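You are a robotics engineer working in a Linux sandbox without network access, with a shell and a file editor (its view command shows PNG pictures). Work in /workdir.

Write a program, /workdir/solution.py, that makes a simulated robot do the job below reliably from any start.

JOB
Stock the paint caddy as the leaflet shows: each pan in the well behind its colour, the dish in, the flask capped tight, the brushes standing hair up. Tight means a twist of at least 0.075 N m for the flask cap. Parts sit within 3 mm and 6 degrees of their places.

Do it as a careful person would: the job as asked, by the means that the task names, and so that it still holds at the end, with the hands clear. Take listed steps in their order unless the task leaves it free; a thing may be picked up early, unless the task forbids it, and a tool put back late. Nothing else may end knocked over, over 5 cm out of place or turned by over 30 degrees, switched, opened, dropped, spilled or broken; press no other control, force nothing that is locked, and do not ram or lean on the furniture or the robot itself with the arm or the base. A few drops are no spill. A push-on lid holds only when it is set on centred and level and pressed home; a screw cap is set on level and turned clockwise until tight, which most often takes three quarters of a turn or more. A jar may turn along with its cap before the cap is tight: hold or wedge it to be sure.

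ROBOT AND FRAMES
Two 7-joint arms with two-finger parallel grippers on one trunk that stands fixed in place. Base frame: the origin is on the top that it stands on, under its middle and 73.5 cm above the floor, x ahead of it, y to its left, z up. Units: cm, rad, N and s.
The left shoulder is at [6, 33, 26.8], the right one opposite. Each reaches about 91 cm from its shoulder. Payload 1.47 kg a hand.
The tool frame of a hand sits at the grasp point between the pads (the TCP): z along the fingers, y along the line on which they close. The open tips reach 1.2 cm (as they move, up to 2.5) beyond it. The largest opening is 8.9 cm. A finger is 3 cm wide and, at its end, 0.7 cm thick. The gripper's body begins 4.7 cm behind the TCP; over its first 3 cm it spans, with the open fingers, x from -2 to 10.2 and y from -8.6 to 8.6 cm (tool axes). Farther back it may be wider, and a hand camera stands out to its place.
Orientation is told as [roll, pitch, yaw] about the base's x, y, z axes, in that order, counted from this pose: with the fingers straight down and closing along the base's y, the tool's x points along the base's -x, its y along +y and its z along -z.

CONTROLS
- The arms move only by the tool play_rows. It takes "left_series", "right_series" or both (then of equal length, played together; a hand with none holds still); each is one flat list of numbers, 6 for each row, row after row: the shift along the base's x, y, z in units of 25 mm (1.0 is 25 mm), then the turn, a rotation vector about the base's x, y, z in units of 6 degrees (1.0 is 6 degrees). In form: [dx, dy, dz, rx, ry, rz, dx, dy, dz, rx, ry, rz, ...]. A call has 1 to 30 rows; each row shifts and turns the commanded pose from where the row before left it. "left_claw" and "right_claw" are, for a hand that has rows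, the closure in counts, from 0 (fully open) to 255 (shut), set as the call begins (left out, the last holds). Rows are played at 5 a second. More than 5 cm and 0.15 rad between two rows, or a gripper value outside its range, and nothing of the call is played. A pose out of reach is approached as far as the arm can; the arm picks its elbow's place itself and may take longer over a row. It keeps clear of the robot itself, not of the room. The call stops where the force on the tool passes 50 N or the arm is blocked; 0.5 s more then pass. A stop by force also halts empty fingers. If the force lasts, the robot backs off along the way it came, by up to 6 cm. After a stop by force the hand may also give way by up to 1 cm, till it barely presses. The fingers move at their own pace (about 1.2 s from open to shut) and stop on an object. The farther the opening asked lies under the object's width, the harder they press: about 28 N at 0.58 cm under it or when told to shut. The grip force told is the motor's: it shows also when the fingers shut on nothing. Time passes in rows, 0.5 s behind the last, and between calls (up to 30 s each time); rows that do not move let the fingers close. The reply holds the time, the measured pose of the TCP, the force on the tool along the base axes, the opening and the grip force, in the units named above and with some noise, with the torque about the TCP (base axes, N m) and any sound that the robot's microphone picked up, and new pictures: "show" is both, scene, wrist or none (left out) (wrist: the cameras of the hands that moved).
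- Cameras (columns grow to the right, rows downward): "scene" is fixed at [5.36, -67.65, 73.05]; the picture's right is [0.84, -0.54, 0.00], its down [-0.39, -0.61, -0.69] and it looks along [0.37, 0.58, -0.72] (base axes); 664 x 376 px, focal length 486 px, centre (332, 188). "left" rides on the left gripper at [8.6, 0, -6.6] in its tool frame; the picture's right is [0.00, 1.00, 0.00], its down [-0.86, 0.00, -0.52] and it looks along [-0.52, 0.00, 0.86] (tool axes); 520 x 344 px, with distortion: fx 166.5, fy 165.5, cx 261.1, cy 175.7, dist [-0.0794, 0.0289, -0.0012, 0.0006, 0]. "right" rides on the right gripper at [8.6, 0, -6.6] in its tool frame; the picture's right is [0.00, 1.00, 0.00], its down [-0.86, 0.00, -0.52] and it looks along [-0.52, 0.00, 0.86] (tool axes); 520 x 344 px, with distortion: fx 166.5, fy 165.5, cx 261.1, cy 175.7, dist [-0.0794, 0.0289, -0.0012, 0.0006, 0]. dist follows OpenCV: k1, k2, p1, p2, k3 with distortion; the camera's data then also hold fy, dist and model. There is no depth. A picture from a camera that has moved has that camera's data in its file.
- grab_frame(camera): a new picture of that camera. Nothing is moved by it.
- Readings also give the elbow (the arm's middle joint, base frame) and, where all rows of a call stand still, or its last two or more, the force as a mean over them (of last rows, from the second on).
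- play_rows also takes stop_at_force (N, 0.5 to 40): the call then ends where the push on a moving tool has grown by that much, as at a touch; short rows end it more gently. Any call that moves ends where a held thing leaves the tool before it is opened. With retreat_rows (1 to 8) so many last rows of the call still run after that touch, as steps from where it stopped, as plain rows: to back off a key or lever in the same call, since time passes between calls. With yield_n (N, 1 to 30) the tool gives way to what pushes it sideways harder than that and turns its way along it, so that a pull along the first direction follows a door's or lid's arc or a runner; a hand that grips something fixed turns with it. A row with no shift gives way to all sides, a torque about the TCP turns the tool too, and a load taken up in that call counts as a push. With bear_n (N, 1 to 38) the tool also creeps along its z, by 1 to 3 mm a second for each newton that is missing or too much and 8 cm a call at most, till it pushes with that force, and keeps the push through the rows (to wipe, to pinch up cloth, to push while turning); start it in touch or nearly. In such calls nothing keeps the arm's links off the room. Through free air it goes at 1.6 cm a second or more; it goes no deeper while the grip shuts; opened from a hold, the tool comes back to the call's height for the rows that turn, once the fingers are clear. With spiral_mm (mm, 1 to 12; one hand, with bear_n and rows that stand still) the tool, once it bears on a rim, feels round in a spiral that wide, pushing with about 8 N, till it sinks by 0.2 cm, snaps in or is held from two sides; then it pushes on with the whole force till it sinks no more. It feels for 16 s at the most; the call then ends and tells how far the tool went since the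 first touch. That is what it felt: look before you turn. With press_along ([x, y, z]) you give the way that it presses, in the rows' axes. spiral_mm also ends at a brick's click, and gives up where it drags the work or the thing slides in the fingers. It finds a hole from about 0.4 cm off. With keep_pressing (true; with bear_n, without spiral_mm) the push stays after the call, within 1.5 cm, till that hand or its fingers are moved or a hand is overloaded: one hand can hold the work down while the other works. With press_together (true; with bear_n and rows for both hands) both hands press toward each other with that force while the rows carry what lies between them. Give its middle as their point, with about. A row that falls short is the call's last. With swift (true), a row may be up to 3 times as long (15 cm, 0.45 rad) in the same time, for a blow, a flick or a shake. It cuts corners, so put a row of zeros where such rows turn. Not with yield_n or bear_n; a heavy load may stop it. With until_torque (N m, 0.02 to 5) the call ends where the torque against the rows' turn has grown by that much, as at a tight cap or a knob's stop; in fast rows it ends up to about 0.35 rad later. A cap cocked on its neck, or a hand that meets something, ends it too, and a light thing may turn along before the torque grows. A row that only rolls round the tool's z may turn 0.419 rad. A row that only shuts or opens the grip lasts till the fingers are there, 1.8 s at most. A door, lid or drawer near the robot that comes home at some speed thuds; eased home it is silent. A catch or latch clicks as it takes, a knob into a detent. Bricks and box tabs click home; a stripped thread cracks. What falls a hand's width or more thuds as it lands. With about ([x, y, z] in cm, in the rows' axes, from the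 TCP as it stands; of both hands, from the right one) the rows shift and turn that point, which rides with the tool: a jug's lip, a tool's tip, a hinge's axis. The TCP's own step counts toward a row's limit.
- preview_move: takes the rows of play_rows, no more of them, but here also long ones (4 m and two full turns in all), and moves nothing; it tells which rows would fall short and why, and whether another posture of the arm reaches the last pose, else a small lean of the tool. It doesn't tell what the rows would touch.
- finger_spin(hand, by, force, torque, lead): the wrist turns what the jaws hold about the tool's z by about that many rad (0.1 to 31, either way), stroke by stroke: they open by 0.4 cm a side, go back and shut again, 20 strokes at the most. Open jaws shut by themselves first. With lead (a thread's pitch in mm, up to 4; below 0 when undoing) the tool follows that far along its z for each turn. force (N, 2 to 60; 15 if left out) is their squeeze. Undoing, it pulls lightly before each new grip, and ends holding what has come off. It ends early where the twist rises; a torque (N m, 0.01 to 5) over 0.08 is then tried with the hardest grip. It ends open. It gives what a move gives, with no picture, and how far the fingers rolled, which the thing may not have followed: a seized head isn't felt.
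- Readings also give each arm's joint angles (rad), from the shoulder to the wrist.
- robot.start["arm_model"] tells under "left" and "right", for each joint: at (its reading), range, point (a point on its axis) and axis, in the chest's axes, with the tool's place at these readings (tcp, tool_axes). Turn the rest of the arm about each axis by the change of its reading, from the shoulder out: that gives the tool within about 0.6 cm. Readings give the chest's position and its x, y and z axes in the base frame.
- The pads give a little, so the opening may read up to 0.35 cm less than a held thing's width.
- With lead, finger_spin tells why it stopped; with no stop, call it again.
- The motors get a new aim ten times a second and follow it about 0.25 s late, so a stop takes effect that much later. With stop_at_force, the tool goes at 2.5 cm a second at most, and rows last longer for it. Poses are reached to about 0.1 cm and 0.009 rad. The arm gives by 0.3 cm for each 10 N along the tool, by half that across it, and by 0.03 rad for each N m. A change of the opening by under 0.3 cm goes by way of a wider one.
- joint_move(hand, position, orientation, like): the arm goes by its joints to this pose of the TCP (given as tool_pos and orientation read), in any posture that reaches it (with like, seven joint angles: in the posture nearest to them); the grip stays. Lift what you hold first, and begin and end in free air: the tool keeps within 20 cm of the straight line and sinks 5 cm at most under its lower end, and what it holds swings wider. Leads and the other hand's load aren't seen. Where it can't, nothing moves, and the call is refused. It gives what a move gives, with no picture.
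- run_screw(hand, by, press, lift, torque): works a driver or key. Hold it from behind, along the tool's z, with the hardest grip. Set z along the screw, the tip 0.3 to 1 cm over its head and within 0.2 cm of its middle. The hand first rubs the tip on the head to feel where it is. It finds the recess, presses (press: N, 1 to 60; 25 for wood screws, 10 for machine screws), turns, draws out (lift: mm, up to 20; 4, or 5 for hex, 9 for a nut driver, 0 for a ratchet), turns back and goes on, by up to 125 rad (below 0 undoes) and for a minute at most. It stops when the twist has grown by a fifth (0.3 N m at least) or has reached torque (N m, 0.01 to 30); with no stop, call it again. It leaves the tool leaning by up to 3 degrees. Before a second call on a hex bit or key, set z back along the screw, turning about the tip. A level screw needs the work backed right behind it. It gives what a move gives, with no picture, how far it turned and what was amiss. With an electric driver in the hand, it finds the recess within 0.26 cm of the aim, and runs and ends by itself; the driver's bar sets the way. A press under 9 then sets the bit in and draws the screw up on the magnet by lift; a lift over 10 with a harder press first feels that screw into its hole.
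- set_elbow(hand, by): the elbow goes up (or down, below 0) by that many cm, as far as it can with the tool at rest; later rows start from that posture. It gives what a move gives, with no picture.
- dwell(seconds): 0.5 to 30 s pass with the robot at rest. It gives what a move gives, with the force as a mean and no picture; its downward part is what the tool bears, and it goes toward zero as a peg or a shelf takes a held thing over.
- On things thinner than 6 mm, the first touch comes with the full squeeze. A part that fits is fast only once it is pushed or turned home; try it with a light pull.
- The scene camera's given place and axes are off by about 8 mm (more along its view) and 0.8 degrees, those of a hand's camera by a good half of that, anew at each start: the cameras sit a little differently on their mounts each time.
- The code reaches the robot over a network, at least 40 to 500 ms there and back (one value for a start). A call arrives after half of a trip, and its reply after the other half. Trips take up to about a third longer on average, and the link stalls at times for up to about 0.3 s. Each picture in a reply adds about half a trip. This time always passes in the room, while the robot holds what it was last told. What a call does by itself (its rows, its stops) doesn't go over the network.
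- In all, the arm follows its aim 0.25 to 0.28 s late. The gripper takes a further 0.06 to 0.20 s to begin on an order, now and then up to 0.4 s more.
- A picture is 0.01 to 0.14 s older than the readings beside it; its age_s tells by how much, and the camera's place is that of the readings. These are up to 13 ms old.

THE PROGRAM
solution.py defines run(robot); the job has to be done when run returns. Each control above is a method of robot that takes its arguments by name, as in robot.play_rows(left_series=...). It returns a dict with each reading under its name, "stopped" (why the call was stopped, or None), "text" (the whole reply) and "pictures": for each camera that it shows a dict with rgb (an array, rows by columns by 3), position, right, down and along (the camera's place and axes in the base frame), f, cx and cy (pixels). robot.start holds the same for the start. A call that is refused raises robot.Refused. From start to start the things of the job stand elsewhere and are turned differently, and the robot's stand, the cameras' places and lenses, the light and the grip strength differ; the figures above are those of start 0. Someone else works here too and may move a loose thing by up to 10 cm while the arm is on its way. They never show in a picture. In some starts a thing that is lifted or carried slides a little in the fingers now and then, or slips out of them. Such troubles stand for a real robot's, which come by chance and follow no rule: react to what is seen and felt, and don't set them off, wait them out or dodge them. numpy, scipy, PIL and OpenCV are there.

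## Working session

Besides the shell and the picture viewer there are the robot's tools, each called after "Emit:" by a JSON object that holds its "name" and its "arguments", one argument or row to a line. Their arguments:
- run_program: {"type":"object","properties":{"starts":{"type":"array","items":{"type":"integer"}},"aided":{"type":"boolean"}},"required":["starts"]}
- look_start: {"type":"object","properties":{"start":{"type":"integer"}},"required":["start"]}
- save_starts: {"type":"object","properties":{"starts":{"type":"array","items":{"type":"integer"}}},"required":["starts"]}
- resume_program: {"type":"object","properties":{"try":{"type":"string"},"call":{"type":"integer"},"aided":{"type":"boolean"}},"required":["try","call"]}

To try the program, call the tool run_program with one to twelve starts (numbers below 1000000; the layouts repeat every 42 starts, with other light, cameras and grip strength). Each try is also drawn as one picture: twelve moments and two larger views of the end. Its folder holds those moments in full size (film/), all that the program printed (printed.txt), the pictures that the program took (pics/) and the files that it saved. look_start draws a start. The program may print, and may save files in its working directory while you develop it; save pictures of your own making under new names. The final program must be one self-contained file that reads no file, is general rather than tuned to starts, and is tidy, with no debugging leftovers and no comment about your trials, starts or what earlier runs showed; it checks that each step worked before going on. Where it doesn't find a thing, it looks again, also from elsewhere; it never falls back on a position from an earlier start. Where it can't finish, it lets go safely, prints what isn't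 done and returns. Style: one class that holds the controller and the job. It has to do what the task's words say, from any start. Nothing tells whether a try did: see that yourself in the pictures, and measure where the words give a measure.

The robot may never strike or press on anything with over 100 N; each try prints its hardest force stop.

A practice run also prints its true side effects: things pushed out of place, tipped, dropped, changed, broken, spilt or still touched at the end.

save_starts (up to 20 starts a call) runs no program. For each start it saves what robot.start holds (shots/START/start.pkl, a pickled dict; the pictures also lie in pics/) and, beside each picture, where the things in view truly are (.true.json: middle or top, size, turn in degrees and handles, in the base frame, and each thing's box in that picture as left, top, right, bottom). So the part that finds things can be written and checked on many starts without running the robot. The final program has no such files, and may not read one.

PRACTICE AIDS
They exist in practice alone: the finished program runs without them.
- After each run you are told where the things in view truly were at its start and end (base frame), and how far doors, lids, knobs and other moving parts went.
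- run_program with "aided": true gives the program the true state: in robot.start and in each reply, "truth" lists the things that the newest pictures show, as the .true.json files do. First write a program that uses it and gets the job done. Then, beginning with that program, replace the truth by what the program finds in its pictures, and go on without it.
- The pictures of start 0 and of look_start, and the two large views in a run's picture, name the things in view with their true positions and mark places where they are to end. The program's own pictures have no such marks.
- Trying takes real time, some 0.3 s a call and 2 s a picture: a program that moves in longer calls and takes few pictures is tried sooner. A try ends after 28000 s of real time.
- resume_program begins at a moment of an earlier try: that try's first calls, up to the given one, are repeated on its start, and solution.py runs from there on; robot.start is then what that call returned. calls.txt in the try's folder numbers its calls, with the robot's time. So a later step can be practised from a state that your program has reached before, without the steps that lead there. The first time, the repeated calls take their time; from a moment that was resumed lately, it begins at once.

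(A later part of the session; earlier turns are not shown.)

```bash
cd /workdir && cat src/30_search.py src/35_grasp.py src/40_ctrl.py
```

```text
# ---------------------------------------------------------------- searching the table

MAP_STEP, DIRECTIONS = 0.15, 12


def map_grid(middle=(31, -19), half_x=31, half_y=59):
    """Points of a map of the table, in rows along x."""
    x, y = np.meshgrid(np.arange(-half_x, half_x, MAP_STEP), np.arange(-half_y, half_y, MAP_STEP))
    return np.dstack([x + middle[0], y + middle[1], 0 * x])


def edge_maps(views, grid):
    """For each of the directions, how well the views agree on an edge at each point of a level grid."""
    angles = np.arange(DIRECTIONS)[:, None, None] * np.pi / DIRECTIONS
    total, weights = np.zeros((DIRECTIONS, *grid.shape[:2]), np.float32), np.full(grid.shape[:2], 0.15, np.float32)
    for view in views:
        pixels = np.float32(project(view, grid))
        shown = sample(view.free, pixels) > 0.9
        per_y, per_x = (slope[shown] for slope in np.gradient(pixels, axis=(0, 1)))
        weight = np.minimum(abs(per_x[:, 0] * per_y[:, 1] - per_x[:, 1] * per_y[:, 0]), 1.5)
        weight *= unit(view.pose[:3, 3] - grid[shown])[:, 2] ** 2
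        tangents = np.float32(np.cos(angles)) * per_x + np.float32(np.sin(angles)) * per_y
        normals = unit(tangents)[..., ::-1] * np.float32([1, -1])
        total[:, shown] += weight * edge_match(view, pixels[shown], normals)
        weights[shown] += weight
    return total / weights


def outline_peaks(maps, ring, yaws, allowed):
    """The cells at which an outline lies best on the edge maps, the best first, each with the outline's yaw."""
    flat, margin = solid(block(ring, 0, 0.1)), int(length(ring).max() / MAP_STEP) + 2
    points, sides = (values[flat.points[:, 2] == 0, :2] for values in (flat.points, flat.along))
    padded, (rows, columns) = np.pad(maps, ((0, 0), (margin, margin), (margin, margin))), allowed.shape
    best, best_yaw = np.zeros((2, rows, columns), np.float32)
    for yaw in yaws:
        cells = np.round(points @ turn(yaw)[:2, :2].T / MAP_STEP).astype(int) + margin
        directions = np.round((heading(sides.T) + yaw) * DIRECTIONS / np.pi).astype(int) % DIRECTIONS
        score = sum(padded[k, i:i + rows, j:j + columns] for k, (j, i) in zip(directions, cells)) / len(points)
        best_yaw[score > best], best = yaw, np.maximum(best, score * allowed)
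    peaks = np.argwhere((best == cv2.dilate(best, np.ones((13, 13)))) & (best > 0.12))
    return [(cell, float(best_yaw[cell])) for cell in sorted(map(tuple, peaks), key=lambda cell: -best[cell])]


def find_leaflets(views):
    """Poses of the leaflets that lean at the back, found by the step to white along their feet."""
    step, rises, weights = 0.25, 0, 0.5
    for view in views:
        patch, valid = plane_patch(view, frame((53, -10, 0)), 16, 70, step)
        level = np.log(np.maximum(patch.mean(2), view.table.mean()) + 10)
        valid = valid[:, 4:] & valid[:, :-4] & (view.pose[0, 3] < 50)
        rises, weights = rises + (level[:, 4:] - level[:, :-4]).clip(-0.1, 0.35) * valid, weights + valid
    rise, leaflets = np.float32(rises / weights), []
    x, y = np.meshgrid(*[np.arange(-84, 85) * step] * 2)
    yaws = np.radians(np.arange(-24, 25, 1.5))
    lines = [np.float32(np.maximum(1 - abs(x * np.cos(yaw) + y * np.sin(yaw)) / step, 0) * (np.hypot(x, y) < 21))
             for yaw in yaws]
    scores = np.array([cv2.filter2D(rise, -1, line / line.sum(), borderType=cv2.BORDER_CONSTANT) for line in lines])
    scores[:, :, :28] = 0
    while scores.max() > 0.12:
        number, row, column = np.unravel_index(scores.argmax(), scores.shape)
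        leaflets.append(frame((37.5 + column * step, row * step - 80, 0), turn(yaws[number])))
        scores[:, max(row - 150, 0):row + 150] = 0
    return leaflets


def nearest_views(views, point, count=4):
    """The views that show a point from nearest by."""
    shown = [view for view in views if sample(view.free, project(view, point)[None])[0] > 0.9]
    return sorted(shown, key=lambda view: length(view.pose[:3, 3] - point))[:count]


def colour_miss(views, thing, pose, screens=()):
    """How far the colours at a pose are from the thing's own."""
    misses = []
    for points, colour, side in thing.patches:
        seen, points = [], apply(pose, points)
        for view in views:
            shown, facing = in_sight(view, points, screens), unit(view.pose[:3, 3] - points[0]) @ pose[:3, 2]
            if shown.mean() > 0.3 and (side == 0 or side * facing > 0.3):
                seen.append(colour_traits(np.median(sample(view.rgb, project(view, points[shown])), 0), view.table))
        if seen:
            misses.append(colour_gap(np.median(seen, 0), colour))
    return np.mean(misses) if misses else 9.0


def refine(views, thing, pose, screens=(), rise=1e-3, lean=1e-3):
    """A thing's pose fitted to the views; rise and lean tell how unsure its height and its tilt are."""
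    def pose_of(values):
        return nudged(pose, thing.middle, values[:3], values[3:])

    return pose_of(fit_shape(views, thing.shape, pose_of, (0.5, 0.5, rise, lean, lean, 0.2), screens))


def fit_hold(view, thing, hold, anchor, sideways):
    """Where a thing now sits between the jaws: closing shifts it sideways, carrying lets it sink and pivot.

    One camera cannot tell how far the thing is along its line of sight, so that part of the fit is left out.
    """
    closing, start = view.tool[:3, 1], view.tool @ hold
    ways = np.array([np.cross(closing, UP), -UP, unit(apply(start, anchor) - view.pose[:3, 3])])
    shifts = np.outer(np.arange(-24, 25) / 20, ways[0]) if sideways else np.outer(np.arange(-4, 20) / 20, ways[1])
    start = scan_shape([view], thing.shape, [start], shifts, toll=0.15)

    def pose_of(values):
        return nudged(start, anchor, values[:3] @ ways, values[3] * closing)

    spreads = (0.3, 1e-3, 0.3, 0.01) if sideways else (0.02, 0.3, 0.3, 0.01)
    pose = pose_of(fit_shape([view], thing.shape, pose_of, spreads) * (1, 1, 0, 1))
    if thing.kind == "brush":
        poses = [nudged(view.tool @ hold, anchor, spin=pivot * closing) for pivot in (0, *np.arange(-20, 21) / 50)]
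        slipped = scan_shape([view], thing.shape, poses, shift_grid(0.9, 0.075)[:, :2] @ ways[:2], toll=0.03)
        pose = slipped if score_gain([view], thing.shape, slipped, pose) > 0.12 else pose
    return inverse(view.tool) @ pose


def fit_tilt(views, thing, pose, screens):
    """The pose of a thing that lies aslant, if that suits the views much better than the level pose."""
    shifts = 0.15 * np.array(list(itertools.product(range(-2, 3), range(-2, 3), range(-4, 5))))
    level_axes, aslant = [axis for axis in pose[:3, :3].T if abs(axis[2]) < 0.5], pose
    for axis in level_axes * 2:
        poses = [nudged(aslant, thing.middle, spin=angle * axis) for angle in (0, *np.linspace(-0.4, 0.4, 17))]
        aslant = scan_shape(views, thing.shape, poses, shifts, screens, toll=0.02)
    aslant = refine(views, thing, aslant, screens, rise=0.3, lean=0.05)
    return aslant if score_gain(views, thing.shape, aslant, pose, screens) > 0.08 and aslant[2, 3] > -0.3 else pose


def fit_perch(views, thing, seat, screens):
    """The pose of a thing that is caught on its seat's rim, if that suits the views better than the seat."""
    perches = [seat @ frame(thing.sink * UP, turn(yaw)) for yaw in (-0.15, 0.15)]
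    for yaw in np.arange(8) * np.pi / 4:
        side = turn(yaw)[:, 0]
        reach = (thing.shape.corners @ side).max()
        perches.append(seat @ nudged(frame(), -reach * side, 0.2 * side, np.cross(side, UP) * thing.sink / 2 / reach))
    perch, level = (scan_shape(views, thing.shape, poses, shift_grid(0.15, 0.075), screens)
                    for poses in (perches, [seat]))
    return perch if score_gain(views, thing.shape, perch, level, screens) > 0.06 else seat


def rough_poses(views, thing, tilt, grid, allowed, count):
    """Poses at which the outline of a thing that is tipped over by tilt shows on a level grid, with their views."""
    body, on_side = thing.shape.piece_corners[0], tilt == ON_SIDE
    lying = grounded(thing.shape, frame(axes=turn(0, tilt)) @ frame(-(body.min(0) + body.max(0)) / 2))
    (ring, height), span, half = thing.shape.top, 2 * np.pi / thing.turns, np.ptp(body, axis=0) / 2
    if on_side:
        ring, height, span = outline(half[2], half[1]), lying[2, 3] + half[0] * (thing.turns < 12), np.pi
    yaws = np.arange(0, span, 0.25 / length(ring).max() if span > 1 else 1)
    for cell, yaw in outline_peaks(edge_maps(views, grid + height * UP), ring, yaws, allowed)[:count]:
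        near = nearest_views(views, grid[cell])
        for flip in (0, np.pi)[:1 + on_side] if len(near) > 1 else ():
            pose = frame(grid[cell], turn(yaw + flip)) @ lying
            slides = np.arange(-half[2] / 2, half[2] / 2, 0.15)[:, None] * pose[:3, 2]
            yield (scan_shape(near, thing.shape, [pose], slides) if on_side else pose), near


def identify(views, things, rests, screens, centre):
    """Which of the things, all of one shape, the views show: pairs of a thing and its pose.

    Each rest is a way to lie: a tilt, a grid, its allowed points and a toll for being unlikely.
    Far from the centre of the work a match has to be better.
    """
    sort, found = things[0], []
    for tilt, grid, allowed, toll in rests:
        for pose, near in rough_poses(views, sort, tilt, grid, allowed, 20 if sort.kind in ("pan", "brush") else 5):
            if min(colour_miss(near, thing, pose, screens) for thing in things) < 0.7:
                pose = refine(near, sort, pose, screens, rise=0.3 if tilt == ON_SIDE else 1e-3)
                remoteness = max(length(pose[:2, 3] - centre[:2]) - 40, 0)
                found.append((pose, near, toll + 0.01 * remoteness - shape_score(near, sort.shape, pose, screens)))
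    middles = np.array([apply(pose, sort.middle)[:2] for pose, _, _ in found])
    costs, poses = np.zeros((len(things), len(found) + len(things))), {}
    for (i, thing), (middle, (pose, near, cost)) in itertools.product(enumerate(things), zip(middles, found)):
        cell, cost = (i, np.argmax(length(middles - middle) < 1)), cost + 0.7 * colour_miss(near, thing, pose, screens)
        if cost < costs[cell]:
            costs[cell], poses[cell] = cost, pose
    return [(things[i], poses[i, j]) for i, j in zip(*linear_sum_assignment(costs)) if (i, j) in poses]


# ---------------------------------------------------------------- grasps

PITCHES = (0, 0.3, -0.3, 0.5, -0.5, 0.62, 0.75, 0.9, 1.07)
RELEASE_ROOM, STAND_OFF = 0.8, 3.5


def pitch_cost(pitch):
    return abs(pitch) + 1.5 * pitch ** 2


def closing_lines(thing):
    """The lines along which the jaws can close on a thing as it lies: direction, width, twist and cost.

    A twist is a turn of the jaws against the line, which they take out as they close.
    """
    axes = thing.pose[:3, :3]
    if len(thing.widths) == 2:
        oblong, twists = thing.widths[0] > thing.widths[1], (0, 0.3, -0.3, 0.6, -0.6, 0.9, -0.9)
        lines = [(side * axes[:, 1], thing.widths[0], twist, 8 * abs(twist))
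                 for side in (1, -1) for twist in twists[:3]]
        lines += [(side * axes[:, 0], thing.widths[1], twist, oblong + 3 * abs(twist))
                  for side in (1, -1) for twist in twists[:7 if oblong else 3]]
    elif abs(axes[2, 2]) > 0.99:
        lines = [(axes @ turn(yaw)[:, 1], thing.widths[0], 0, 0) for yaw in np.arange(12) * np.pi / 6]
    else:
        lines = [(side * unit(np.cross(UP, axes[:, 2])), thing.widths[0], 0, 0) for side in (1, -1)]
    return [(line, width, twist, cost + 4 * abs(line[2])) for line, width, twist, cost in lines if abs(line[2]) < 0.5]


def list_grasps(thing):
    """Ways to take hold of a thing as it lies. Upright, deep, centred and widely opened ones cost least."""
    grasps, offsets = [], (0, 0.5, -0.5, 1, -1, 1.3, -1.3)[:7 if thing.kind == "pan" else 3]
    top = apply(thing.pose, thing.shape.corners)[:, 2].max()
    for (line, width, twist, cost), (rank, anchor) in itertools.product(closing_lines(thing), enumerate(thing.anchors)):
        yaw = heading(line) - np.pi / 2 + twist
        squaring = np.cross(line, turn(yaw)[:, 1])
        squared = nudged(thing.pose, anchor, spin=unit(squaring) * np.arcsin(length(squaring)))
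        point = apply(thing.pose, anchor)
        depths = [depth for depth in (0.95, 0.62, 0.25, 0, -0.3) if depth < point[2]]
        for pitch, depth, offset in itertools.product(PITCHES, depths, offsets):
            lead = np.clip(2.2 * pitch, -1.05, 1.05) + offset
            stance = grasp_stance(point - depth * UP, pitch, yaw, width, lead)
            bite = tip_reach(width) - apply(inverse(tool_frame(stance)), (*point[:2], top))[2]
            total = cost + 0.4 * rank + pitch_cost(pitch) + 1.5 * abs(offset) - 1.5 * depth + 10 * max(0.5 - bite, 0)
            grasps += [SimpleNamespace(cost=total + extra, stance=stance, squared=squared, anchor=anchor, width=width,
                                       opening=round(width + room + 2.8 * length(squaring), 1))
                       for room, extra in ((1.4, 0), (0.7, 0.4))]
    return grasps


# ---------------------------------------------------------------- the controller and the job

class CaddyStocker:
    """The controller of both arms, and the job."""

    def __init__(self, robot):
        self.robot, self.readings = robot, robot.start
        chest = frame(robot.start["chest position"], np.transpose(robot.start["chest axes"]))
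        self.arms = {hand: SimpleNamespace(
            chest=chest, base=apply(chest, model["point"][0])[:2], side=np.sign(model["axis"][0][2]),
            points=np.array(model["point"]), axes=unit(np.array(model["axis"])), angles=np.array(model["at"]),
            limits=np.array(model["range"]), tool=frame(model["tcp"], np.transpose(model["tool_axes"])),
            mount=np.zeros(6), aim=self.tool(hand), settled=1, load=None, grasp=None, hold=None)
            for hand, model in robot.start["arm_model"].items()}
        self.things, self.caddy, self.leaflets = list_things(), None, []
        self.bare_places, self.failed_stances, self.strains, self.cap_is_tight = [], [], {}, False

    # ------------------------------------------------------------ moving

    def tool(self, hand):
        roll, pitch, yaw = self.readings[hand + "_orientation"]
        return frame(self.readings[hand + "_tool_pos"], turn(yaw, pitch, roll) @ FINGERS_DOWN)

    def opening(self, hand):
        return self.readings[hand + "_gripper_width"]

    def holds(self, hand, thing):
        """Whether the jaws stand about as far apart as the thing is wide, one way or another."""
        return max(min(thing.widths) - 0.45, min(thing.widths) / 3) < self.opening(hand) < length(thing.widths) + 0.25

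    def stance(self, hand):
        return stance_of(self.arms[hand].aim)

    def polar(self, hand, stance):
        """A stance counted about the arm's base."""
        offset = stance[:2] - self.arms[hand].base
        return np.r_[length(offset), heading(offset), stance[2:4], (stance[4] - heading(offset)) % (2 * np.pi)]

    def from_polar(self, hand, polar):
        radius, bearing, z, pitch, yaw = polar
        return np.r_[self.arms[hand].base + radius * turn(bearing)[:2, 0], z, pitch, bearing + yaw]

    def take_reply(self, hand, reply, aim=None):
        """Note the readings, the commanded pose and a load that has slipped; tells whether the hand is at its aim.

        The commanded pose starts anew at the tool after a call that was cut short.
        """
        self.readings, arm = reply, self.arms[hand]
        tool, whole = self.tool(hand), aim is not None and not reply["stopped"]
        if whole:
            shift, spin = (tool - aim)[:3, 3], spin_of(tool[:3, :3] @ aim[:3, :3].T)
            whole = length(shift) < 0.5 and length(spin) < 0.03
        arm.settled = min(arm.settled + 1, 5) if whole else 1
        arm.aim = nudged(aim, (0, 0, 0), shift / arm.settled, spin / arm.settled) if whole else tool
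        if arm.load and not self.holds(hand, arm.load):
            arm.load.last_place, arm.load = (arm.load.last_place + tool[:3, 3]) / 2, None
            return False
        if arm.load:
            arm.load.last_place = apply(tool @ arm.hold, arm.load.middle)
        return whole

    def play(self, hand, stances, **options):
        """One call with a row for each stance; tells whether the hand got to the last one."""
        poses = [self.arms[hand].aim] + [tool_frame(stance) for stance in stances]
        rows = [np.r_[(after - before)[:3, 3] / 2.5, np.degrees(spin_of(after[:3, :3] @ before[:3, :3].T)) / 6]
                for before, after in zip(poses, poses[1:])]
        reply = self.robot.play_rows(**{hand + "_series": np.ravel(rows).tolist()}, **options)
        return self.take_reply(hand, reply, None if "bear_n" in options else poses[-1])

    def move(self, hand, stances, step=3.0, **options):
        """Move straight through the stances; tells whether the hand got to the last one."""
        way = subdivide([self.stance(hand), *stances], step, 0.13)
        return all(self.play(hand, way[first:first + 24], **options) for first in range(0, len(way), 24))

    def grip(self, hand, opening):
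        claw = int(np.clip(round((FULL_OPENING - opening) / OPENING_PER_COUNT), 0, 255))
        self.readings = self.robot.play_rows(**{hand + "_series": [0.0] * 12, hand + "_claw": claw})

    def fixtures(self):
        """Shapes and poses of the robot's columns, the leaflets and the caddy, which may be all but touched."""
        return ([(COLUMN, frame((*arm.base, 0))) for arm in self.arms.values()] + [(POLE, frame((2, 0, 0)))]
                + [(LEAFLET, pose) for pose in self.leaflets]
                + ([] if self.caddy is None else [(CADDY, self.caddy @ frame(-0.2 * UP))]))

    def missing(self):
        """The things that are neither at a known place nor in a hand."""
        return [thing for thing in self.things
                if thing.pose is None and all(thing is not arm.load for arm in self.arms.values())]

    def obstacles(self, without=None):
        """Shapes and poses of all that is in the way; a brush that was lost from sight may stand in its hole."""
        known = [(thing.shape, thing.pose) for thing in self.things if thing.pose is not None and thing is not without]
        return self.fixtures() + known + [(thing.shape, self.seat(thing)) for thing in self.missing()
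                                          if thing.kind == "brush" and thing.last_place is not None]

    def gap(self, shape, pose, without=None):
        """How much room a shape has at a pose."""
        corners = apply(pose, shape.corners)
        gap, low, high = corners[:, 2].min() + 0.2, corners.min(0) - 3, corners.max(0) + 3
        for other, other_pose in self.obstacles(without):
            bounds = apply(other_pose, other.corners)
            if gap > 0 and (bounds.min(0) < high).all() and (low < bounds.max(0)).all():
                gap = min(gap, gap_between(shape, pose, other, other_pose))
        return gap

    def is_clear(self, hand, poses, room, opening=None):
        """Whether the hand and its load have that much room at all the poses."""
        arm = self.arms[hand]
        parts = [(hand_shape(round(opening or self.opening(hand), 1)), np.eye(4))]
        parts += [(arm.load.shape, arm.hold)] if arm.load else []
        return all(self.gap(shape, pose @ hold) > room for pose in poses for shape, hold in parts)

    def way_up(self, hand, stance, height):
        """The way from a stance up to a height and out to where the elbow can stand upright, and that posture."""
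        polar = np.maximum(self.polar(hand, stance), (BESIDE_COLUMN, -np.inf, height, -np.inf, -np.inf))
        top = self.from_polar(hand, polar)
        for radius in np.arange(max(polar[0], 24), max(polar[0], 40) + 1, 2):
            gate = self.from_polar(hand, np.r_[radius, polar[1:]])
            angles, play = upright_posture(self.arms[hand], gate)
            if play > 0.15:
                return [top, gate], angles
        return [top], None

    def swing(self, hand, stance):
        """Go to a stance by the joints, with the elbow upright; tells whether the robot found a way."""
        try:
            reply = self.robot.joint_move(hand=hand, position=stance[:3].tolist(),
                                          orientation=[0.0, float(stance[3]), float(wrap(stance[4]))],
                                          like=upright_posture(self.arms[hand], stance)[0].tolist())
        except self.robot.Refused:
            return False
        self.arms[hand].settled = 5
        self.take_reply(hand, reply, tool_frame(stance))
        return True

    def travel(self, hand, target, opening=None):
        """Go up as far as need be, across and gently down to the target; tells whether the hand got there."""
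        arm, load = self.arms[hand], self.arms[hand].load
        for height in TRANSIT_HEIGHTS[hand] + np.arange(0, 19, 3):
            leaving, _ = self.way_up(hand, self.stance(hand), height)
            arriving, angles = self.way_up(hand, target, height)
            if angles is None:
                return False
            legs = [stance for leg in (leaving, arriving) for stance in subdivide(leg, 2.0, 1.0)]
            self.move(hand, leaving if self.is_clear(hand, map(tool_frame, legs), 0.2) else leaving[:1])
            if arm.load is not load:
                return False
            if opening is not None and abs(opening - self.opening(hand)) > 0.15:
                self.grip(hand, opening)
            now = np.array(self.readings[hand + "_joint angles"])
            arc = [arm_chain(arm, now + share * (angles - now))[0] for share in np.linspace(0.1, 0.9, 13)]
            if self.is_clear(hand, map(tool_frame, legs), 0.2) and self.is_clear(hand, arc, 1.5):
                break
        if not self.swing(hand, arriving[-1]):
            _, bearing, _, _, yaw = (self.polar(hand, self.stance(hand)) + self.polar(hand, target)) / 2
            self.move(hand, self.way_up(hand, self.stance(hand), 24)[0])
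            if not (self.swing(hand, self.from_polar(hand, (36, bearing, 26, 0, yaw))) and arm.load is load
                    and self.swing(hand, self.way_up(hand, target, 24)[0][-1])):
                return False
        if arm.load is not load or self.readings["stopped"]:
            return False
        way = [self.stance(hand), np.r_[arriving[0][:2], self.stance(hand)[2], target[3:]], target]
        return all(length((end - start)[:3]) < 0.2 or self.move(hand, [end], stop_at_force=10)
                   for start, end in zip(way, way[1:]))

    def park(self, hand):
        target = self.from_polar(hand, PARKS[hand])
        if length((self.stance(hand) - target)[:3]) > 2:
            self.travel(hand, target, FULL_OPENING)

    def make_way(self, hand):
        """Park the hand that is not this one."""
        self.park(HANDS[1 - HANDS.index(hand)])
```

```bash
cd /workdir && cat src/50_see.py src/60_plan.py
```

```text
    # ------------------------------------------------------------ seeing

    def look(self, hand):
        picture = self.robot.grab_frame(camera=hand)["pictures"][hand]
        return make_view(picture, self.arms[hand].mount, self.opening(hand))

    def look_from(self, hand, polars):
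        """Views from these stances, or from higher up and nearer to the arm where there is no room."""
        self.make_way(hand)
        arm, views = self.arms[hand], []
        for radius, bearing, z, pitch, yaw in polars:
            for step in np.arange(0, 16, 2):
                stance = self.from_polar(hand, (max(radius - step, min(radius, 30)), bearing, z + step, pitch, yaw))
                if self.elbow_room(hand, stance) > 3 and self.is_clear(hand, [tool_frame(stance)], 2, FULL_OPENING):
                    break
            self.travel(hand, stance, None if arm.load else FULL_OPENING)
            views.append(self.look(hand))
        return views

    def look_around(self, hand, point):
        """Views of a point from four sides, at two slants, from above whatever may stand there."""
        radius, bearing = self.polar(hand, np.r_[point[:3], 0, 0])[:2]
        lowest, polars = 0 if self.on_caddy(point) else TRANSIT_HEIGHTS[hand], []
        if any(thing.kind == "brush" and thing.done for thing in self.things):
            lowest = ABOVE_BRUSHES
        for outward, across, z, pitch, yaw in ROUND_VIEWS:
            reach = np.clip(radius + outward, 28, 52)
            polars.append((reach, bearing + across / reach, max(z, lowest), pitch, yaw))
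        return self.look_from(hand, polars)

    def screens(self, without=None):
        """The hulls of the caddy and of the things, which may hide one another."""
        return placed_hulls(CADDY, self.caddy) + [
            hull for thing in self.things if thing.pose is not None and thing is not without
            for hull in placed_hulls(thing.shape, thing.pose)]

    def seat(self, thing):
        return self.caddy @ thing.seat

    def is_vacant(self, seat):
        return all(thing.pose is None or length((thing.pose - seat)[:3, 3]) > 1 for thing in self.things)

    def on_caddy(self, points):
        return (abs(apply(inverse(self.caddy), points)[..., :2]) < CADDY.corners.max(0)[:2]).all(-1)

    def note(self, thing, pose):
        """Take down where a thing is, or with None that this is not known, and whether it is done."""
        thing.pose, thing.done = pose, False
        if pose is not None:
            thing.last_place = apply(pose, thing.middle)
            thing.done = misfit(thing, pose, self.seat(thing)) < 0.2 and (thing.kind != "cap" or self.cap_is_tight)

    def move_caddy(self, pose):
        """Take down a new pose of the caddy and of all that is on it."""
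        riders = [thing for thing in self.things if thing.pose is not None and self.on_caddy(thing.last_place)]
        change, self.caddy = pose @ inverse(self.caddy), pose
        for thing in riders:
            self.note(thing, change @ thing.pose)

    def find_caddy(self, hand, calibrate=False):
        """Fit the caddy, and if asked the hand's camera, to the caddy's marks; returns the views, if they agree."""
        arm, place = self.arms[hand], self.caddy[:3, 3]
        for attempt in range(4):
            views = self.look_around(hand, place)
            for anew in (False, True):
                caddy, mount = spot_caddy(views) if anew else self.caddy, np.zeros(6) if calibrate else None
                for reach in (1.3, 0.6, 0.3):
                    caddy, mount, agreeing, expected = fit_caddy(views, caddy, reach, mount)
                if agreeing >= max(24 if calibrate else 10, expected / 4):
                    self.move_caddy(caddy)
                    arm.mount = mount if calibrate else arm.mount
                    return views
            place = spot_caddy(views + (self.look_from(hand, SURVEYS[hand]) if attempt else []))[:3, 3]
        return []

    def track_caddy(self, views, load=()):
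        """Follow the caddy by its marks; tells whether it is still about where it was."""
        screens = [*self.screens(), *load]
        caddy, _, agreeing, expected = fit_caddy(views, self.caddy, 0.5, screens=screens)
        if agreeing >= max(3, expected / 3):
            self.move_caddy(caddy)
            return True
        return expected < 12 and agreeing > 0 and shape_score(views, CADDY, self.caddy, screens[1:]) > 0.25

    def find_things(self, views, grid, anyhow):
        """Place those of the missing things that the views show over a grid, lying as usual or else anyhow."""
        for _, group in itertools.groupby(self.missing(), lambda thing: id(thing.shape)):
            group, rests = list(group), []
            tilts, floors = (ways[:None if anyhow else 1] for ways in WAYS_TO_LIE[group[0].kind])
            for floor in floors:
                allowed = self.on_caddy(grid) == (floor >= CADDY_TOP)
                for hull in (hull for shape, pose in self.obstacles() for hull in placed_hulls(shape, pose)):
                    allowed[allowed] = outside(hull, grid[allowed] + (floor + 0.5) * UP)
                rests += [(tilt, grid + floor * UP, allowed, 0.17 + 0.08 * anyhow + 0.05 * (tilt != tilts[0]))
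                          for tilt in tilts]
            for thing, pose in identify(views, group, rests, self.screens(), self.caddy[:3, 3]):
                near = nearest_views(views, apply(pose, thing.middle))
                self.note(thing, fit_tilt(near, thing, pose, self.screens()) if anyhow else pose)

    def survey(self):
        """Find the caddy, calibrate both cameras on it and find the rest; tells whether the caddy was found."""
        views = self.look_from("right", SURVEYS["right"])
        self.caddy = spot_caddy(views)
        close = self.find_caddy("right", calibrate=True)
        if not close:
            return False
        for view in views:
            remount(view, self.arms["right"].mount)
        views += close
        self.leaflets = find_leaflets(views)
        close = self.find_caddy("left", calibrate=True)
        if close:
            views += close + self.look_from("left", SURVEYS["left"])
            self.leaflets = find_leaflets(views)
        self.find_things(views, map_grid(), anyhow=False)
        self.bare_places = [thing.last_place[:2] for thing in self.things
                            if thing.pose is not None and thing.kind != "brush"]
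        return True

    def find_again(self, views, thing):
        """The thing's pose in views from close by, or None if it is not about where it should be."""
        screens, yaws = self.screens(thing), (0, *np.arange(-4, 5) / 10) if thing.turns < 12 else (0,)
        poses = [nudged(thing.pose, thing.middle, spin=yaw * UP) for yaw in yaws]
        pose = refine(views, thing, scan_shape(views, thing.shape, poses, shift_grid(0.6, 0.1), screens, 0.05), screens)
        shown = shape_score(views, thing.shape, pose, screens) > 0.2 and colour_miss(views, thing, pose, screens) < 0.5
        return pose if shown else None

    def find_in_seat(self, views, thing, seat):
        """The seat if the views show the thing in it, its pose if it is caught on the rim there, or else None.

        A brush may lean in its hole, and the clear flask has but faint edges.
        """
        screens, pose = self.screens(thing), seat
        if thing.kind == "brush":
            poses = [nudged(seat, UP, spin=lean) for lean in shift_grid(0.08, 0.01)]
            pose = scan_shape(views, thing.shape, poses, np.zeros((1, 3)), screens)
        merit = shape_score(views, thing.shape, pose, screens) - 0.3 * colour_miss(views, thing, pose, screens)
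        if merit < {"flask": 0.0, "brush": 0.22}.get(thing.kind, 0.14) + 0.06 * (not thing.done):
            return None
        return fit_perch(views, thing, seat, screens) if thing.kind in ("pan", "dish") else seat

    def review(self, spot=None):
        """Look around a spot, or over the whole table, and take down anew where the caddy and the things there are."""
        hand = "right" if spot is not None and spot[1] < 5 else "left"
        if spot is None:
            views = self.look_from("right", SURVEYS["right"]) + self.look_from("left", SURVEYS["left"])
        else:
            views = self.look_around(hand, spot)
        if not self.track_caddy(views):
            views += self.find_caddy(hand)
        for thing in self.things:
            close = spot is not None and thing.pose is not None and length((thing.last_place - spot)[:2]) < 14
            near = nearest_views(views, thing.last_place) if close else []
            if len(near) > 1 and self.on_caddy(thing.last_place):
                self.note(thing, self.find_in_seat(near, thing, thing.pose) if thing.done else None)
            elif len(near) > 1:
                self.note(thing, self.find_again(near, thing))
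        for thing in self.missing():
            for seat in (self.seat(other) for other in (thing, *self.things) if other.shape is thing.shape):
                near = nearest_views(views, apply(seat, thing.middle))
                if thing.pose is None and len(near) > 1 and self.is_vacant(seat):
                    self.note(thing, self.find_in_seat(near, thing, seat))
        self.find_things(views, map_grid() if spot is None else map_grid(spot, 17, 17), anyhow=True)

    def persist(self, thing):
        """Count one more try at a thing; tells whether there is patience and time left for it."""
        thing.patience -= 1
        return thing.patience >= 0 and self.readings["t"] < self.robot.start["t"] + TIME_LIMIT

    def search(self, thing):
        """Look for a thing where it was last, on the caddy, over the whole table and round about, till it is found."""
        last = self.caddy[:3, 3] if thing.last_place is None else thing.last_place
        round_about = [last + turn(yaw) @ (10, 10, 0) for yaw in np.arange(4) * np.pi / 2]
        for spot in (last, self.caddy[:3, 3], None, *round_about):
            if thing.pose is None and self.persist(thing):
                self.review(spot)

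    # ------------------------------------------------------------ planning

    def elbow_room(self, hand, stance):
        """How far a stance keeps out of the zone around the other arm's base."""
        return min(length(stance[:2] - arm.base) for other, arm in self.arms.items() if other != hand) - 22

    def strain(self, hand, stance, opening, without=None):
        """A cost for standing there with cramped fingers and joints; infinite if it will not do.

        A hand that has its load already makes do with less room than was planned for.
        """
        pose = tool_frame(stance)
        least_gap, least_play = (0.1, -0.05) if self.arms[hand].load else (0.25, -0.02)
        key = (hand, opening, without is None, *np.round(pose[:3], 2).ravel())
        if key not in self.strains:
            self.strains[key], room = np.inf, self.elbow_room(hand, stance)
            failed = any(other == hand and length((stance - bad)[:3]) < 1.5 and length(wrap((stance - bad)[3:])) < 0.1
                         for other, bad in self.failed_stances)
            gap = -1 if failed or room < 0 else self.gap(hand_shape(opening), pose, without)
            play = upright_posture(self.arms[hand], stance)[1] if gap > least_gap else -1
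            if play > least_play and self.way_up(hand, stance, TRANSIT_HEIGHTS[hand])[1] is not None:
                self.strains[key] = (1.5 * max(0.7 - gap, 0) + 15 * max(0.12 - play, 0) + 0.5 * max(4 - room, 0)
                                     + 0.03 * (self.polar(hand, stance)[4] - np.pi) ** 2)
        return self.strains[key]

    def free_place(self, hand, thing):
        """The place on the table, among those where things stood, with the most room for a hand."""
        area = cv2.convexHull(np.float32(self.bare_places or [self.caddy[:2, 3]]))
        places = [np.array([x, y]) for x in np.arange(16, 46, 1.5) for y in np.arange(-70, 20, 1.5)
                  if cv2.pointPolygonTest(area, (x, y), True) > -1.5]
        edges = np.vstack([apply(pose, shape.points)[:, :2] for shape, pose in self.obstacles(thing)])

        def merit(place):
            radii = {name: length(place - arm.base) for name, arm in self.arms.items()}
            room = -99 if self.on_caddy(np.r_[place, 0]) else min(length(edges - place).min(), 9)
            return room - 0.5 * max(28 - min(radii.values()), 0) - 0.05 * max(radii[hand], 35)

        return max(places, key=merit)

    def goals(self, thing, grasp, place):
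        """Poses that a held thing can be given, with costs: in its seat, or else at a place on the table.

        There it may stand upright or lie on its side, which is half the way up from its head.
        """
        if place is None:
            seat = self.seat(thing) @ frame(UP * THREAD_LENGTH * (thing.kind == "cap"))
            return [(0, seat @ frame(axes=turn(yaw))) for yaw in np.arange(thing.turns) * 2 * np.pi / thing.turns]
        goals, line = [], tool_frame(grasp.stance)[:3, 1] @ grasp.squared[:3, :3]
        for quarter, yaw in itertools.product((0, 1, -1), np.arange(12) * np.pi / 6):
            goal = frame((*place, 0), turn(yaw) @ spun(quarter * ON_SIDE * line)) @ frame(-thing.middle)
            if bool(quarter) == (thing.kind == "brush") or (quarter and grasp.squared[2, 2] < -0.5):
                goals.append((3.0 * abs(quarter), grounded(thing.shape, goal)))
        return goals

    def best_setting(self, hand, thing, grasp, hold, place):
        """The cost, the goal and the stance with which a held thing is best set down, or None."""
        ways, opening = [], round(grasp.width + RELEASE_ROOM, 1)
        for cost, goal in self.goals(thing, grasp, place):
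            stance = stance_of(goal @ inverse(hold))
            if not (0.6 if place is None and thing.kind == "brush" else -0.7) < stance[3] < 1.45:
                continue
            fall = max(0.15 - apply(tool_frame(stance), hand_shape(opening).corners)[:, 2].min(), 0)
            if fall < 0.8 and (place is None or self.gap(thing.shape, frame(UP) @ goal, thing) > 1):
                stance, goal = raised(stance, fall), frame(fall * UP) @ goal
                cost += pitch_cost(stance[3]) + 3 * fall + self.strain(hand, stance, opening, thing)
                ways += [(cost, goal, stance)] if np.isfinite(cost) else []
        return min(ways, key=lambda way: way[0], default=None)

    def plan(self, thing):
        """The best hand and grasp to bring a thing to its seat or else to a free place, and that place; or None."""
        self.strains = {}
        handy = "left" if thing.kind == "brush" else "right"
        ways = [(grasp.cost + 3 * (hand != handy), hand, grasp) for grasp in list_grasps(thing) for hand in HANDS]
        ways.sort(key=lambda way: way[0])
        best, free = (np.inf, None), self.free_place(handy, thing)
        staged = thing.pose[2, 2] > 0.9 and length(thing.pose[:2, 3] - free) < 2
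        for place, detour in ((None, 0), (free, 6))[:1 if staged else 2]:
            for cost, hand, grasp in ways:
                if cost + detour > best[0] - (3 if thing.kind == "brush" and not detour else 1):
                    break
                cost += detour + self.strain(hand, grasp.stance, grasp.opening)
                if cost < best[0] - 0.5:
                    hold = inverse(tool_frame(grasp.stance)) @ grasp.squared
                    setting = self.best_setting(hand, thing, grasp, hold, place)
                    if setting and cost + setting[0] < best[0]:
                        best = (cost + setting[0], (hand, grasp, place))
        return best[1]
```

```bash
cd /workdir && cat src/70_handle.py src/99_run.py; cat tmp/rec.py tmp/dbg.py tmp/main.py
```

```text
    # ------------------------------------------------------------ handling

    def back_off(self, hand):
        self.move(hand, [backed(self.stance(hand), STAND_OFF)])

    def is_square(self, hand, grasp):
        """Whether the jaws lie flat on the sides that they were meant to close on."""
        return -0.45 < self.opening(hand) - grasp.width < 0.25

    def pick(self, hand, thing, grasp):
        """Look at the thing from close by, then take hold of it; tells whether it is held."""
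        arm, planned = self.arms[hand], thing.pose
        self.make_way(hand)
        if not self.travel(hand, backed(grasp.stance, STAND_OFF), grasp.opening):
            self.failed_stances.append((hand, grasp.stance))
            return False
        self.note(thing, self.find_again([self.look(hand)], thing))
        if thing.pose is None:
            return False
        stance = stance_of(thing.pose @ inverse(planned) @ tool_frame(grasp.stance))
        self.move(hand, [backed(stance, STAND_OFF - 1), stance], stop_at_force=6)
        there = length(self.tool(hand)[:3, 3] - stance[:3]) < (0.3 if self.readings["stopped"] else 0.6)
        if there:
            self.grip(hand, 0)
        if not there or not self.holds(hand, thing):
            self.failed_stances.append((hand, grasp.stance))
            self.grip(hand, grasp.opening)
            self.back_off(hand)
            return False
        if thing.kind == "cap" and thing.last_place[2] > thing.seat[2, 3]:
            self.take_reply(hand, self.robot.finger_spin(hand=hand, by=-30.0, lead=-THREAD_PITCH_MM))
            stance, self.cap_is_tight = self.stance(hand), False
        short = apply(inverse(self.tool(hand)), stance[:3]) * (1, 0, 1)
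        hold = frame(short) @ inverse(tool_frame(grasp.stance)) @ (grasp.squared if self.is_square(hand, grasp) else planned)
        arm.hold = fit_hold(self.look(hand), thing, hold, grasp.anchor, sideways=True)
        arm.load, arm.grasp, thing.pose = thing, grasp, None
        return True

    def lower(self, hand, stance, sink, attempt):
        """Lower the load to a stance through a rim that is sink above it; tells whether it bears there.

        Where it stops short it is pressed. From the second attempt on it is also felt for in a spiral,
        except for a brush, which would pivot in the jaws.
        """
        arm = self.arms[hand]
        feel, highest = attempt > 0 and arm.load.kind != "brush", stance[2] + (sink * (0.3 + 0.04 * attempt) or 0.4)
        self.move(hand, [raised(stance, sink + 0.5)], stop_at_force=10)
        if not arm.load or self.move(hand, [raised(stance, -0.8)], step=0.25, stop_at_force=3):
            return False
        for options in ({}, {"spiral_mm": 4})[:1 + feel]:
            if sink and arm.load and self.tool(hand)[2, 3] > min(highest, stance[2] + 0.3):
                self.play(hand, [self.stance(hand)] * round(2 + 4 * sink), bear_n=8, press_along=[0, 0, -1], **options)
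        return bool(arm.load) and self.tool(hand)[2, 3] < highest

    def put(self, hand, place):
        """Bring the load into its seat, or to a place on the table, and keep hold of it; tells whether it is there.

        After two misses the aim goes to and fro along the jaws, the way in which the load is hardest to see.
        """
        arm, thing = self.arms[hand], self.arms[hand].load
        sink, found_at = thing.sink if place is None else 0.0, -2
        for attempt, probe in enumerate((0, 0, 0.25, -0.25, 0.5, -0.5, 0)):
            self.strains = {}
            setting = arm.load and self.best_setting(hand, thing, arm.grasp, arm.hold, place)
            if not setting:
                return False
            _, goal, stance = setting
            goal, hover = inverse(self.caddy) @ goal, raised(stance, sink + 1.5)
            change = hover - self.stance(hand)
            near = length(change[:2]) < 1.5 and length(wrap(change[3:])) < 0.2
            if not (self.move(hand, [hover]) if near else self.travel(hand, hover)):
                self.failed_stances += [(hand, stance)] if arm.load else []
                continue
            view = self.look(hand)
            arm.hold = fit_hold(view, thing, arm.hold, arm.grasp.anchor, sideways=False)
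            tracked = place is not None or self.track_caddy([view], placed_hulls(thing.shape, view.tool @ arm.hold))
            if not tracked and attempt != found_at + 1:
                found_at = attempt if self.find_caddy(hand) else found_at
                continue
            aim = frame(probe * turn(stance[4])[:, 0]) @ self.caddy @ goal @ inverse(arm.hold)
            if self.lower(hand, stance_of(aim), sink, attempt):
                return True
            self.move(hand, [raised(self.stance(hand), hover[2] - self.stance(hand)[2])])
        return False

    def let_go(self, hand):
        """Ease the jaws, so that a brush settles between them, then open them."""
        arm = self.arms[hand]
        thing, arm.load, width = arm.load, None, max(arm.grasp.width, self.opening(hand))
        if thing.kind == "brush":
            self.grip(hand, self.opening(hand) + 0.32)
        self.grip(hand, width + RELEASE_ROOM)

    def set_aside(self, hand):
        """Put the load on a free place, or else lower it where it is, and let go."""
        arm, thing = self.arms[hand], self.arms[hand].load
        staged = self.put(hand, self.free_place(hand, thing))
        if arm.load and not staged:
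            self.move(hand, [raised(self.stance(hand), -self.stance(hand)[2])], stop_at_force=3)
        if arm.load:
            self.note(thing, grounded(thing.shape, self.tool(hand) @ arm.hold) if staged else None)
            self.let_go(hand)
            self.back_off(hand)

    def tighten(self, hand, cap):
        """Screw the cap down until a fresh grip finds it tight at once; tells whether it does."""
        anchor = apply(self.seat(cap), cap.middle)
        grip = grasp_stance(anchor + (THREAD_LENGTH - 0.4) * UP, 0, self.stance(hand)[4], cap.widths[0], 0)
        self.move(hand, [grip], stop_at_force=5)
        for _ in range(4):
            reply = self.robot.finger_spin(hand=hand, by=24.0, torque=CAP_TORQUE, lead=THREAD_PITCH_MM)
            self.take_reply(hand, reply)
            if "torque" in (reply["stopped"] or "") and abs(reply["fingers rolled"]) < 0.3:
                return True
        return False

    def deliver(self, hand, direct):
        """Put the load in its seat and check it there; set it aside if it is to be or has to be grasped anew."""
        arm, thing = self.arms[hand], self.arms[hand].load
        if direct and self.is_square(hand, arm.grasp) and self.put(hand, None):
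            self.let_go(hand)
            if thing.kind == "cap":
                self.cap_is_tight = self.tighten(hand, thing)
            self.note(thing, self.seat(thing))
            self.back_off(hand)
            views = [self.look(hand)]
            if not (self.track_caddy(views) and thing.done and self.find_in_seat(views, thing, thing.pose) is thing.pose):
                self.review(thing.last_place)
        elif arm.load:
            self.set_aside(hand)

    def stock(self, thing):
        """Bring one thing to its seat, trying again after what goes wrong on the way."""
        self.failed_stances = []
        while not thing.done:
            self.search(thing)
            way = self.plan(thing) if thing.pose is not None and not thing.done and self.persist(thing) else None
            if way is None:
                return
            hand, grasp, place = way
            if self.pick(hand, thing, grasp):
                self.deliver(hand, direct=place is None)
            elif thing.pose is not None:
                self.review(thing.last_place)

    def stock_all(self):
        """Go through the leaflet's steps and inspect the caddy; what is amiss then gets a second round."""
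        flask = next(thing for thing in self.things if thing.kind == "flask")
        for _ in range(2):
            for thing in self.missing():
                self.search(thing)
            for kind, step in itertools.groupby(self.things, lambda thing: thing.kind):
                for thing in list(step) * 2 if kind != "cap" or flask.done else ():
                    self.stock(thing)
            self.review(self.caddy[:3, 3])
            if all(thing.done for thing in self.things):
                return

    def work(self):
        try:
            if self.survey():
                self.stock_all()
        except self.robot.Refused as refusal:
            print(f"The robot refused a move: {refusal}")
        for hand in HANDS:
            if self.arms[hand].load:
                self.set_aside(hand)
            self.park(hand)
        for thing in self.things:
            if not thing.done:
                print(f"Not done: the {thing.name} is not {'screwed tight' if thing.kind == 'cap' else 'in its place'}.")


def run(robot):
    CaddyStocker(robot).work()

class _Rec:
    """development only: records every call"""
    def __init__(s,r):
        import pickle; s.pk=pickle; s.n=0; s.truth=None; s.refused=None; s.last=None
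        s.r=r; s.start=r.start; s.Refused=r.Refused; s.f=open('log.pkl','wb'); s.pk.dump(('start',{},r.start),s.f)
    def __getattr__(s,n):
        def call(**k):
            s.refused=None
            if s.n>=850: raise RuntimeError('call cap')
            try: o=getattr(s.r,n)(**k)
            except s.Refused as e: s.refused=str(e); print('   REFUSED',n,e); raise
            s.n+=1; s.last=(n,k); s.pk.dump((n,k,o),s.f); s.f.flush()
            if o.get('sound') or 'microphone' in o.get('text','') or 'heard' in o.get('text',''): print('   SOUND',s.n,[l for l in o['text'].split('\n') if 'sound' in l or 'heard' in l or 'microph' in l])
            if o.get('stopped') and not any(w in o['stopped'] for w in ('as much as was asked','sank and bears','twist at the wrist')): print('   STOP',s.n,n,o['stopped'])
            if n=='grab_frame': s.truth=o.get('truth')
            return o
        return call


def instrument(robot,c):
    import pickle,traceback,time
    np.set_printoptions(suppress=True,precision=2,linewidth=250)
    ev=open('ev.pkl','wb'); last={}
    def P(*a): print('[%d %.0fs]'%(robot.n,c.readings['t']),*a)
    def pp(p): return None if p is None else (p[:3,3],round(float(np.degrees(heading(p[:,0]))),1),'tilt',round(float(np.degrees(lean_of(p))),1))
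    def tr(name):
        T=robot.truth or []; key=name.replace(' pan',' paint pan')
        return [(t['centre'],t['yaw'],t['tilt']) for t in T if t['name'].endswith(key)]
    def hook(name,fn,pre=None):
        if not hasattr(c,name): return
        old=getattr(c,name)
        def new(*a,**k):
            if pre: pre(*a,**k)
            t=time.process_time(); r=old(*a,**k); last['dt']=time.process_time()-t
            try: fn(r,*a,**k)
            except Exception: traceback.print_exc()
            return r
        setattr(c,name,new)
    def dump(*a): pickle.dump((robot.n,)+a,ev); ev.flush()
    def snap(): return {t.name:(t.pose,t.done,t.last_place) for t in c.things}
    def state(tag='state'): dump(tag,c.caddy,c.leaflets,snap())
    hook('find_caddy',lambda r,h,**k:(P('CADDY',h,k,len(r),pp(c.caddy),c.arms[h].mount.round(3).tolist()),dump('calib',h,c.caddy,c.arms[h].mount)))
    hook('survey',lambda r:(P('found; missing',[t.name for t in c.things if t.pose is None],'leaflets',[pp(p)[:2] for p in c.leaflets]),dump('things',{t.name:t.pose for t in c.things},c.leaflets)))
    def rv(r,spot=None):
        ch=[]
        for t in c.things:
            p,d,_=last['snap'][t.name]
            if (p is None)!=(t.pose is None) or d!=t.done or (p is not None and misfit(t,p,t.pose)>.5 and not d): ch.append((t.name,None if t.pose is None else (t.last_place,pp(t.pose)[1:]),t.done,tr(t.name)))
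        P('REVIEW',spot,'changed',ch,'missing',[t.name for t in c.missing()],'dt %.1f'%last['dt']); state()
    hook('review',rv,lambda spot=None:(last.update(snap=snap()),dump('before',c.caddy,c.leaflets,snap(),spot)))
    hook('plan',lambda r,t,*a,**k:P('PLAN',t.name,None if r is None else (r[0],c.polar(r[0],r[1].stance),r[1].width,float(r[1].opening),'' if r[2] is None else ('STAGE',r[2])),'dt %.1f'%last['dt']))
    hook('travel',lambda r,h,t,*a:None if r else P('  travel FAILED',h,t,c.stance(h),c.readings['stopped'],robot.refused))
    def fa(r,v,t):
        p0=t.pose; p=p0 if r is None else r; sc=c.screens(t)
        if len(v)==1 or r is None: P('  again',t.name,'ok' if r is not None else 'LOST',len(v),apply(p,t.middle),'d',(p-p0)[:2,3],'sc %.2f miss %.2f'%(shape_score(v,t.shape,p,sc),colour_miss(v,t,p,sc)),tr(t.name)); dump('again',t.name,p0,r)
    hook('find_again',fa)
    hook('pick',lambda r,h,t,g:None if r else P('  pick FAILED w',c.opening(h),c.tool(h)[:3,3],c.readings['stopped']))
    g=globals(); old_fit=g['fit_hold']
    def mh(v,t,h0,anchor,sideways):
        r=old_fit(v,t,h0,anchor,sideways); ac=np.cross(v.tool[:3,1],UP); pt=t.middle*(t.kind!='brush')
        d=apply(v.tool@r,pt)-apply(v.tool@h0,pt); a=spin_of(r[:3,:3]@h0[:3,:3].T)[1]; T=tr(t.name)
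        e=(T[0][0]-apply(v.tool@r,t.middle)) if T else None
        P('  hold','A' if sideways else 'B',np.array([d@ac,d[2]]),'%.1f deg'%np.degrees(a),'sc %.2f'%shape_score([v],t.shape,v.tool@r),'' if e is None else ('true-est',np.array([e@ac,e@v.tool[:3,1],e[2]]),T[0][2])); dump('hold',t.name,h0,r,sideways)
        return r
    g['fit_hold']=mh
    hook('track_caddy',lambda r,*a:(P('  caddy',r if r else 'UNTRACKED',pp(c.caddy)[:2]) if not r or length((c.caddy-last.get('cad',c.caddy))[:2,3])>.08 else None,last.update(cad=c.caddy)))
    hook('lower',lambda r,h,s,d,a:P('  lower',r if r else 'FAILED','err',c.tool(h)[:3,3]-s[:3],'pitch %.2f'%s[3],'SPIRAL' if 'spiral_mm' in robot.last[1] else 'PRESS' if 'bear_n' in robot.last[1] else '',(c.readings['stopped'] or '')[32:70]))
    hook('put',lambda r,h,*a:None if r else P('  put FAILED w',c.opening(h),c.readings['stopped']))
    hook('set_aside',lambda r,h:P('  SET ASIDE'))
    def mp(r,v,t,seat):
        if t.pose is None and r is None: return
        sc=c.screens(t)
        if len(v)==1 or r is not seat or t.pose is None: P('  placed',t.name,'True' if r is seat else 'UNSEATED' if r is None else 'PERCHED',len(v),'sc %.2f miss %.2f'%(shape_score(v,t.shape,seat,sc),colour_miss(v,t,seat,sc)),'seat',apply(seat,t.middle),tr(t.name))
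        if len(v)==1: dump('placed',t.name,seat,r); state()
    hook('find_in_seat',mp)
    hook('tighten',lambda r,h,t:P('  tighten',r,c.readings['stopped'],c.readings.get('fingers rolled'),c.readings.get('strokes'),c.tool(h)[:3,3]))
    return P,tr,hook,dump,state


def run(robot):
    import traceback
    robot=_Rec(robot); c=CaddyStocker(robot); P,*_=instrument(robot,c)
    try: c.work()
    except Exception: traceback.print_exc(); P('CRASH')
    print(('.'*99+'\n')*16); P('END', 'done',sum(t.done for t in c.things))
```

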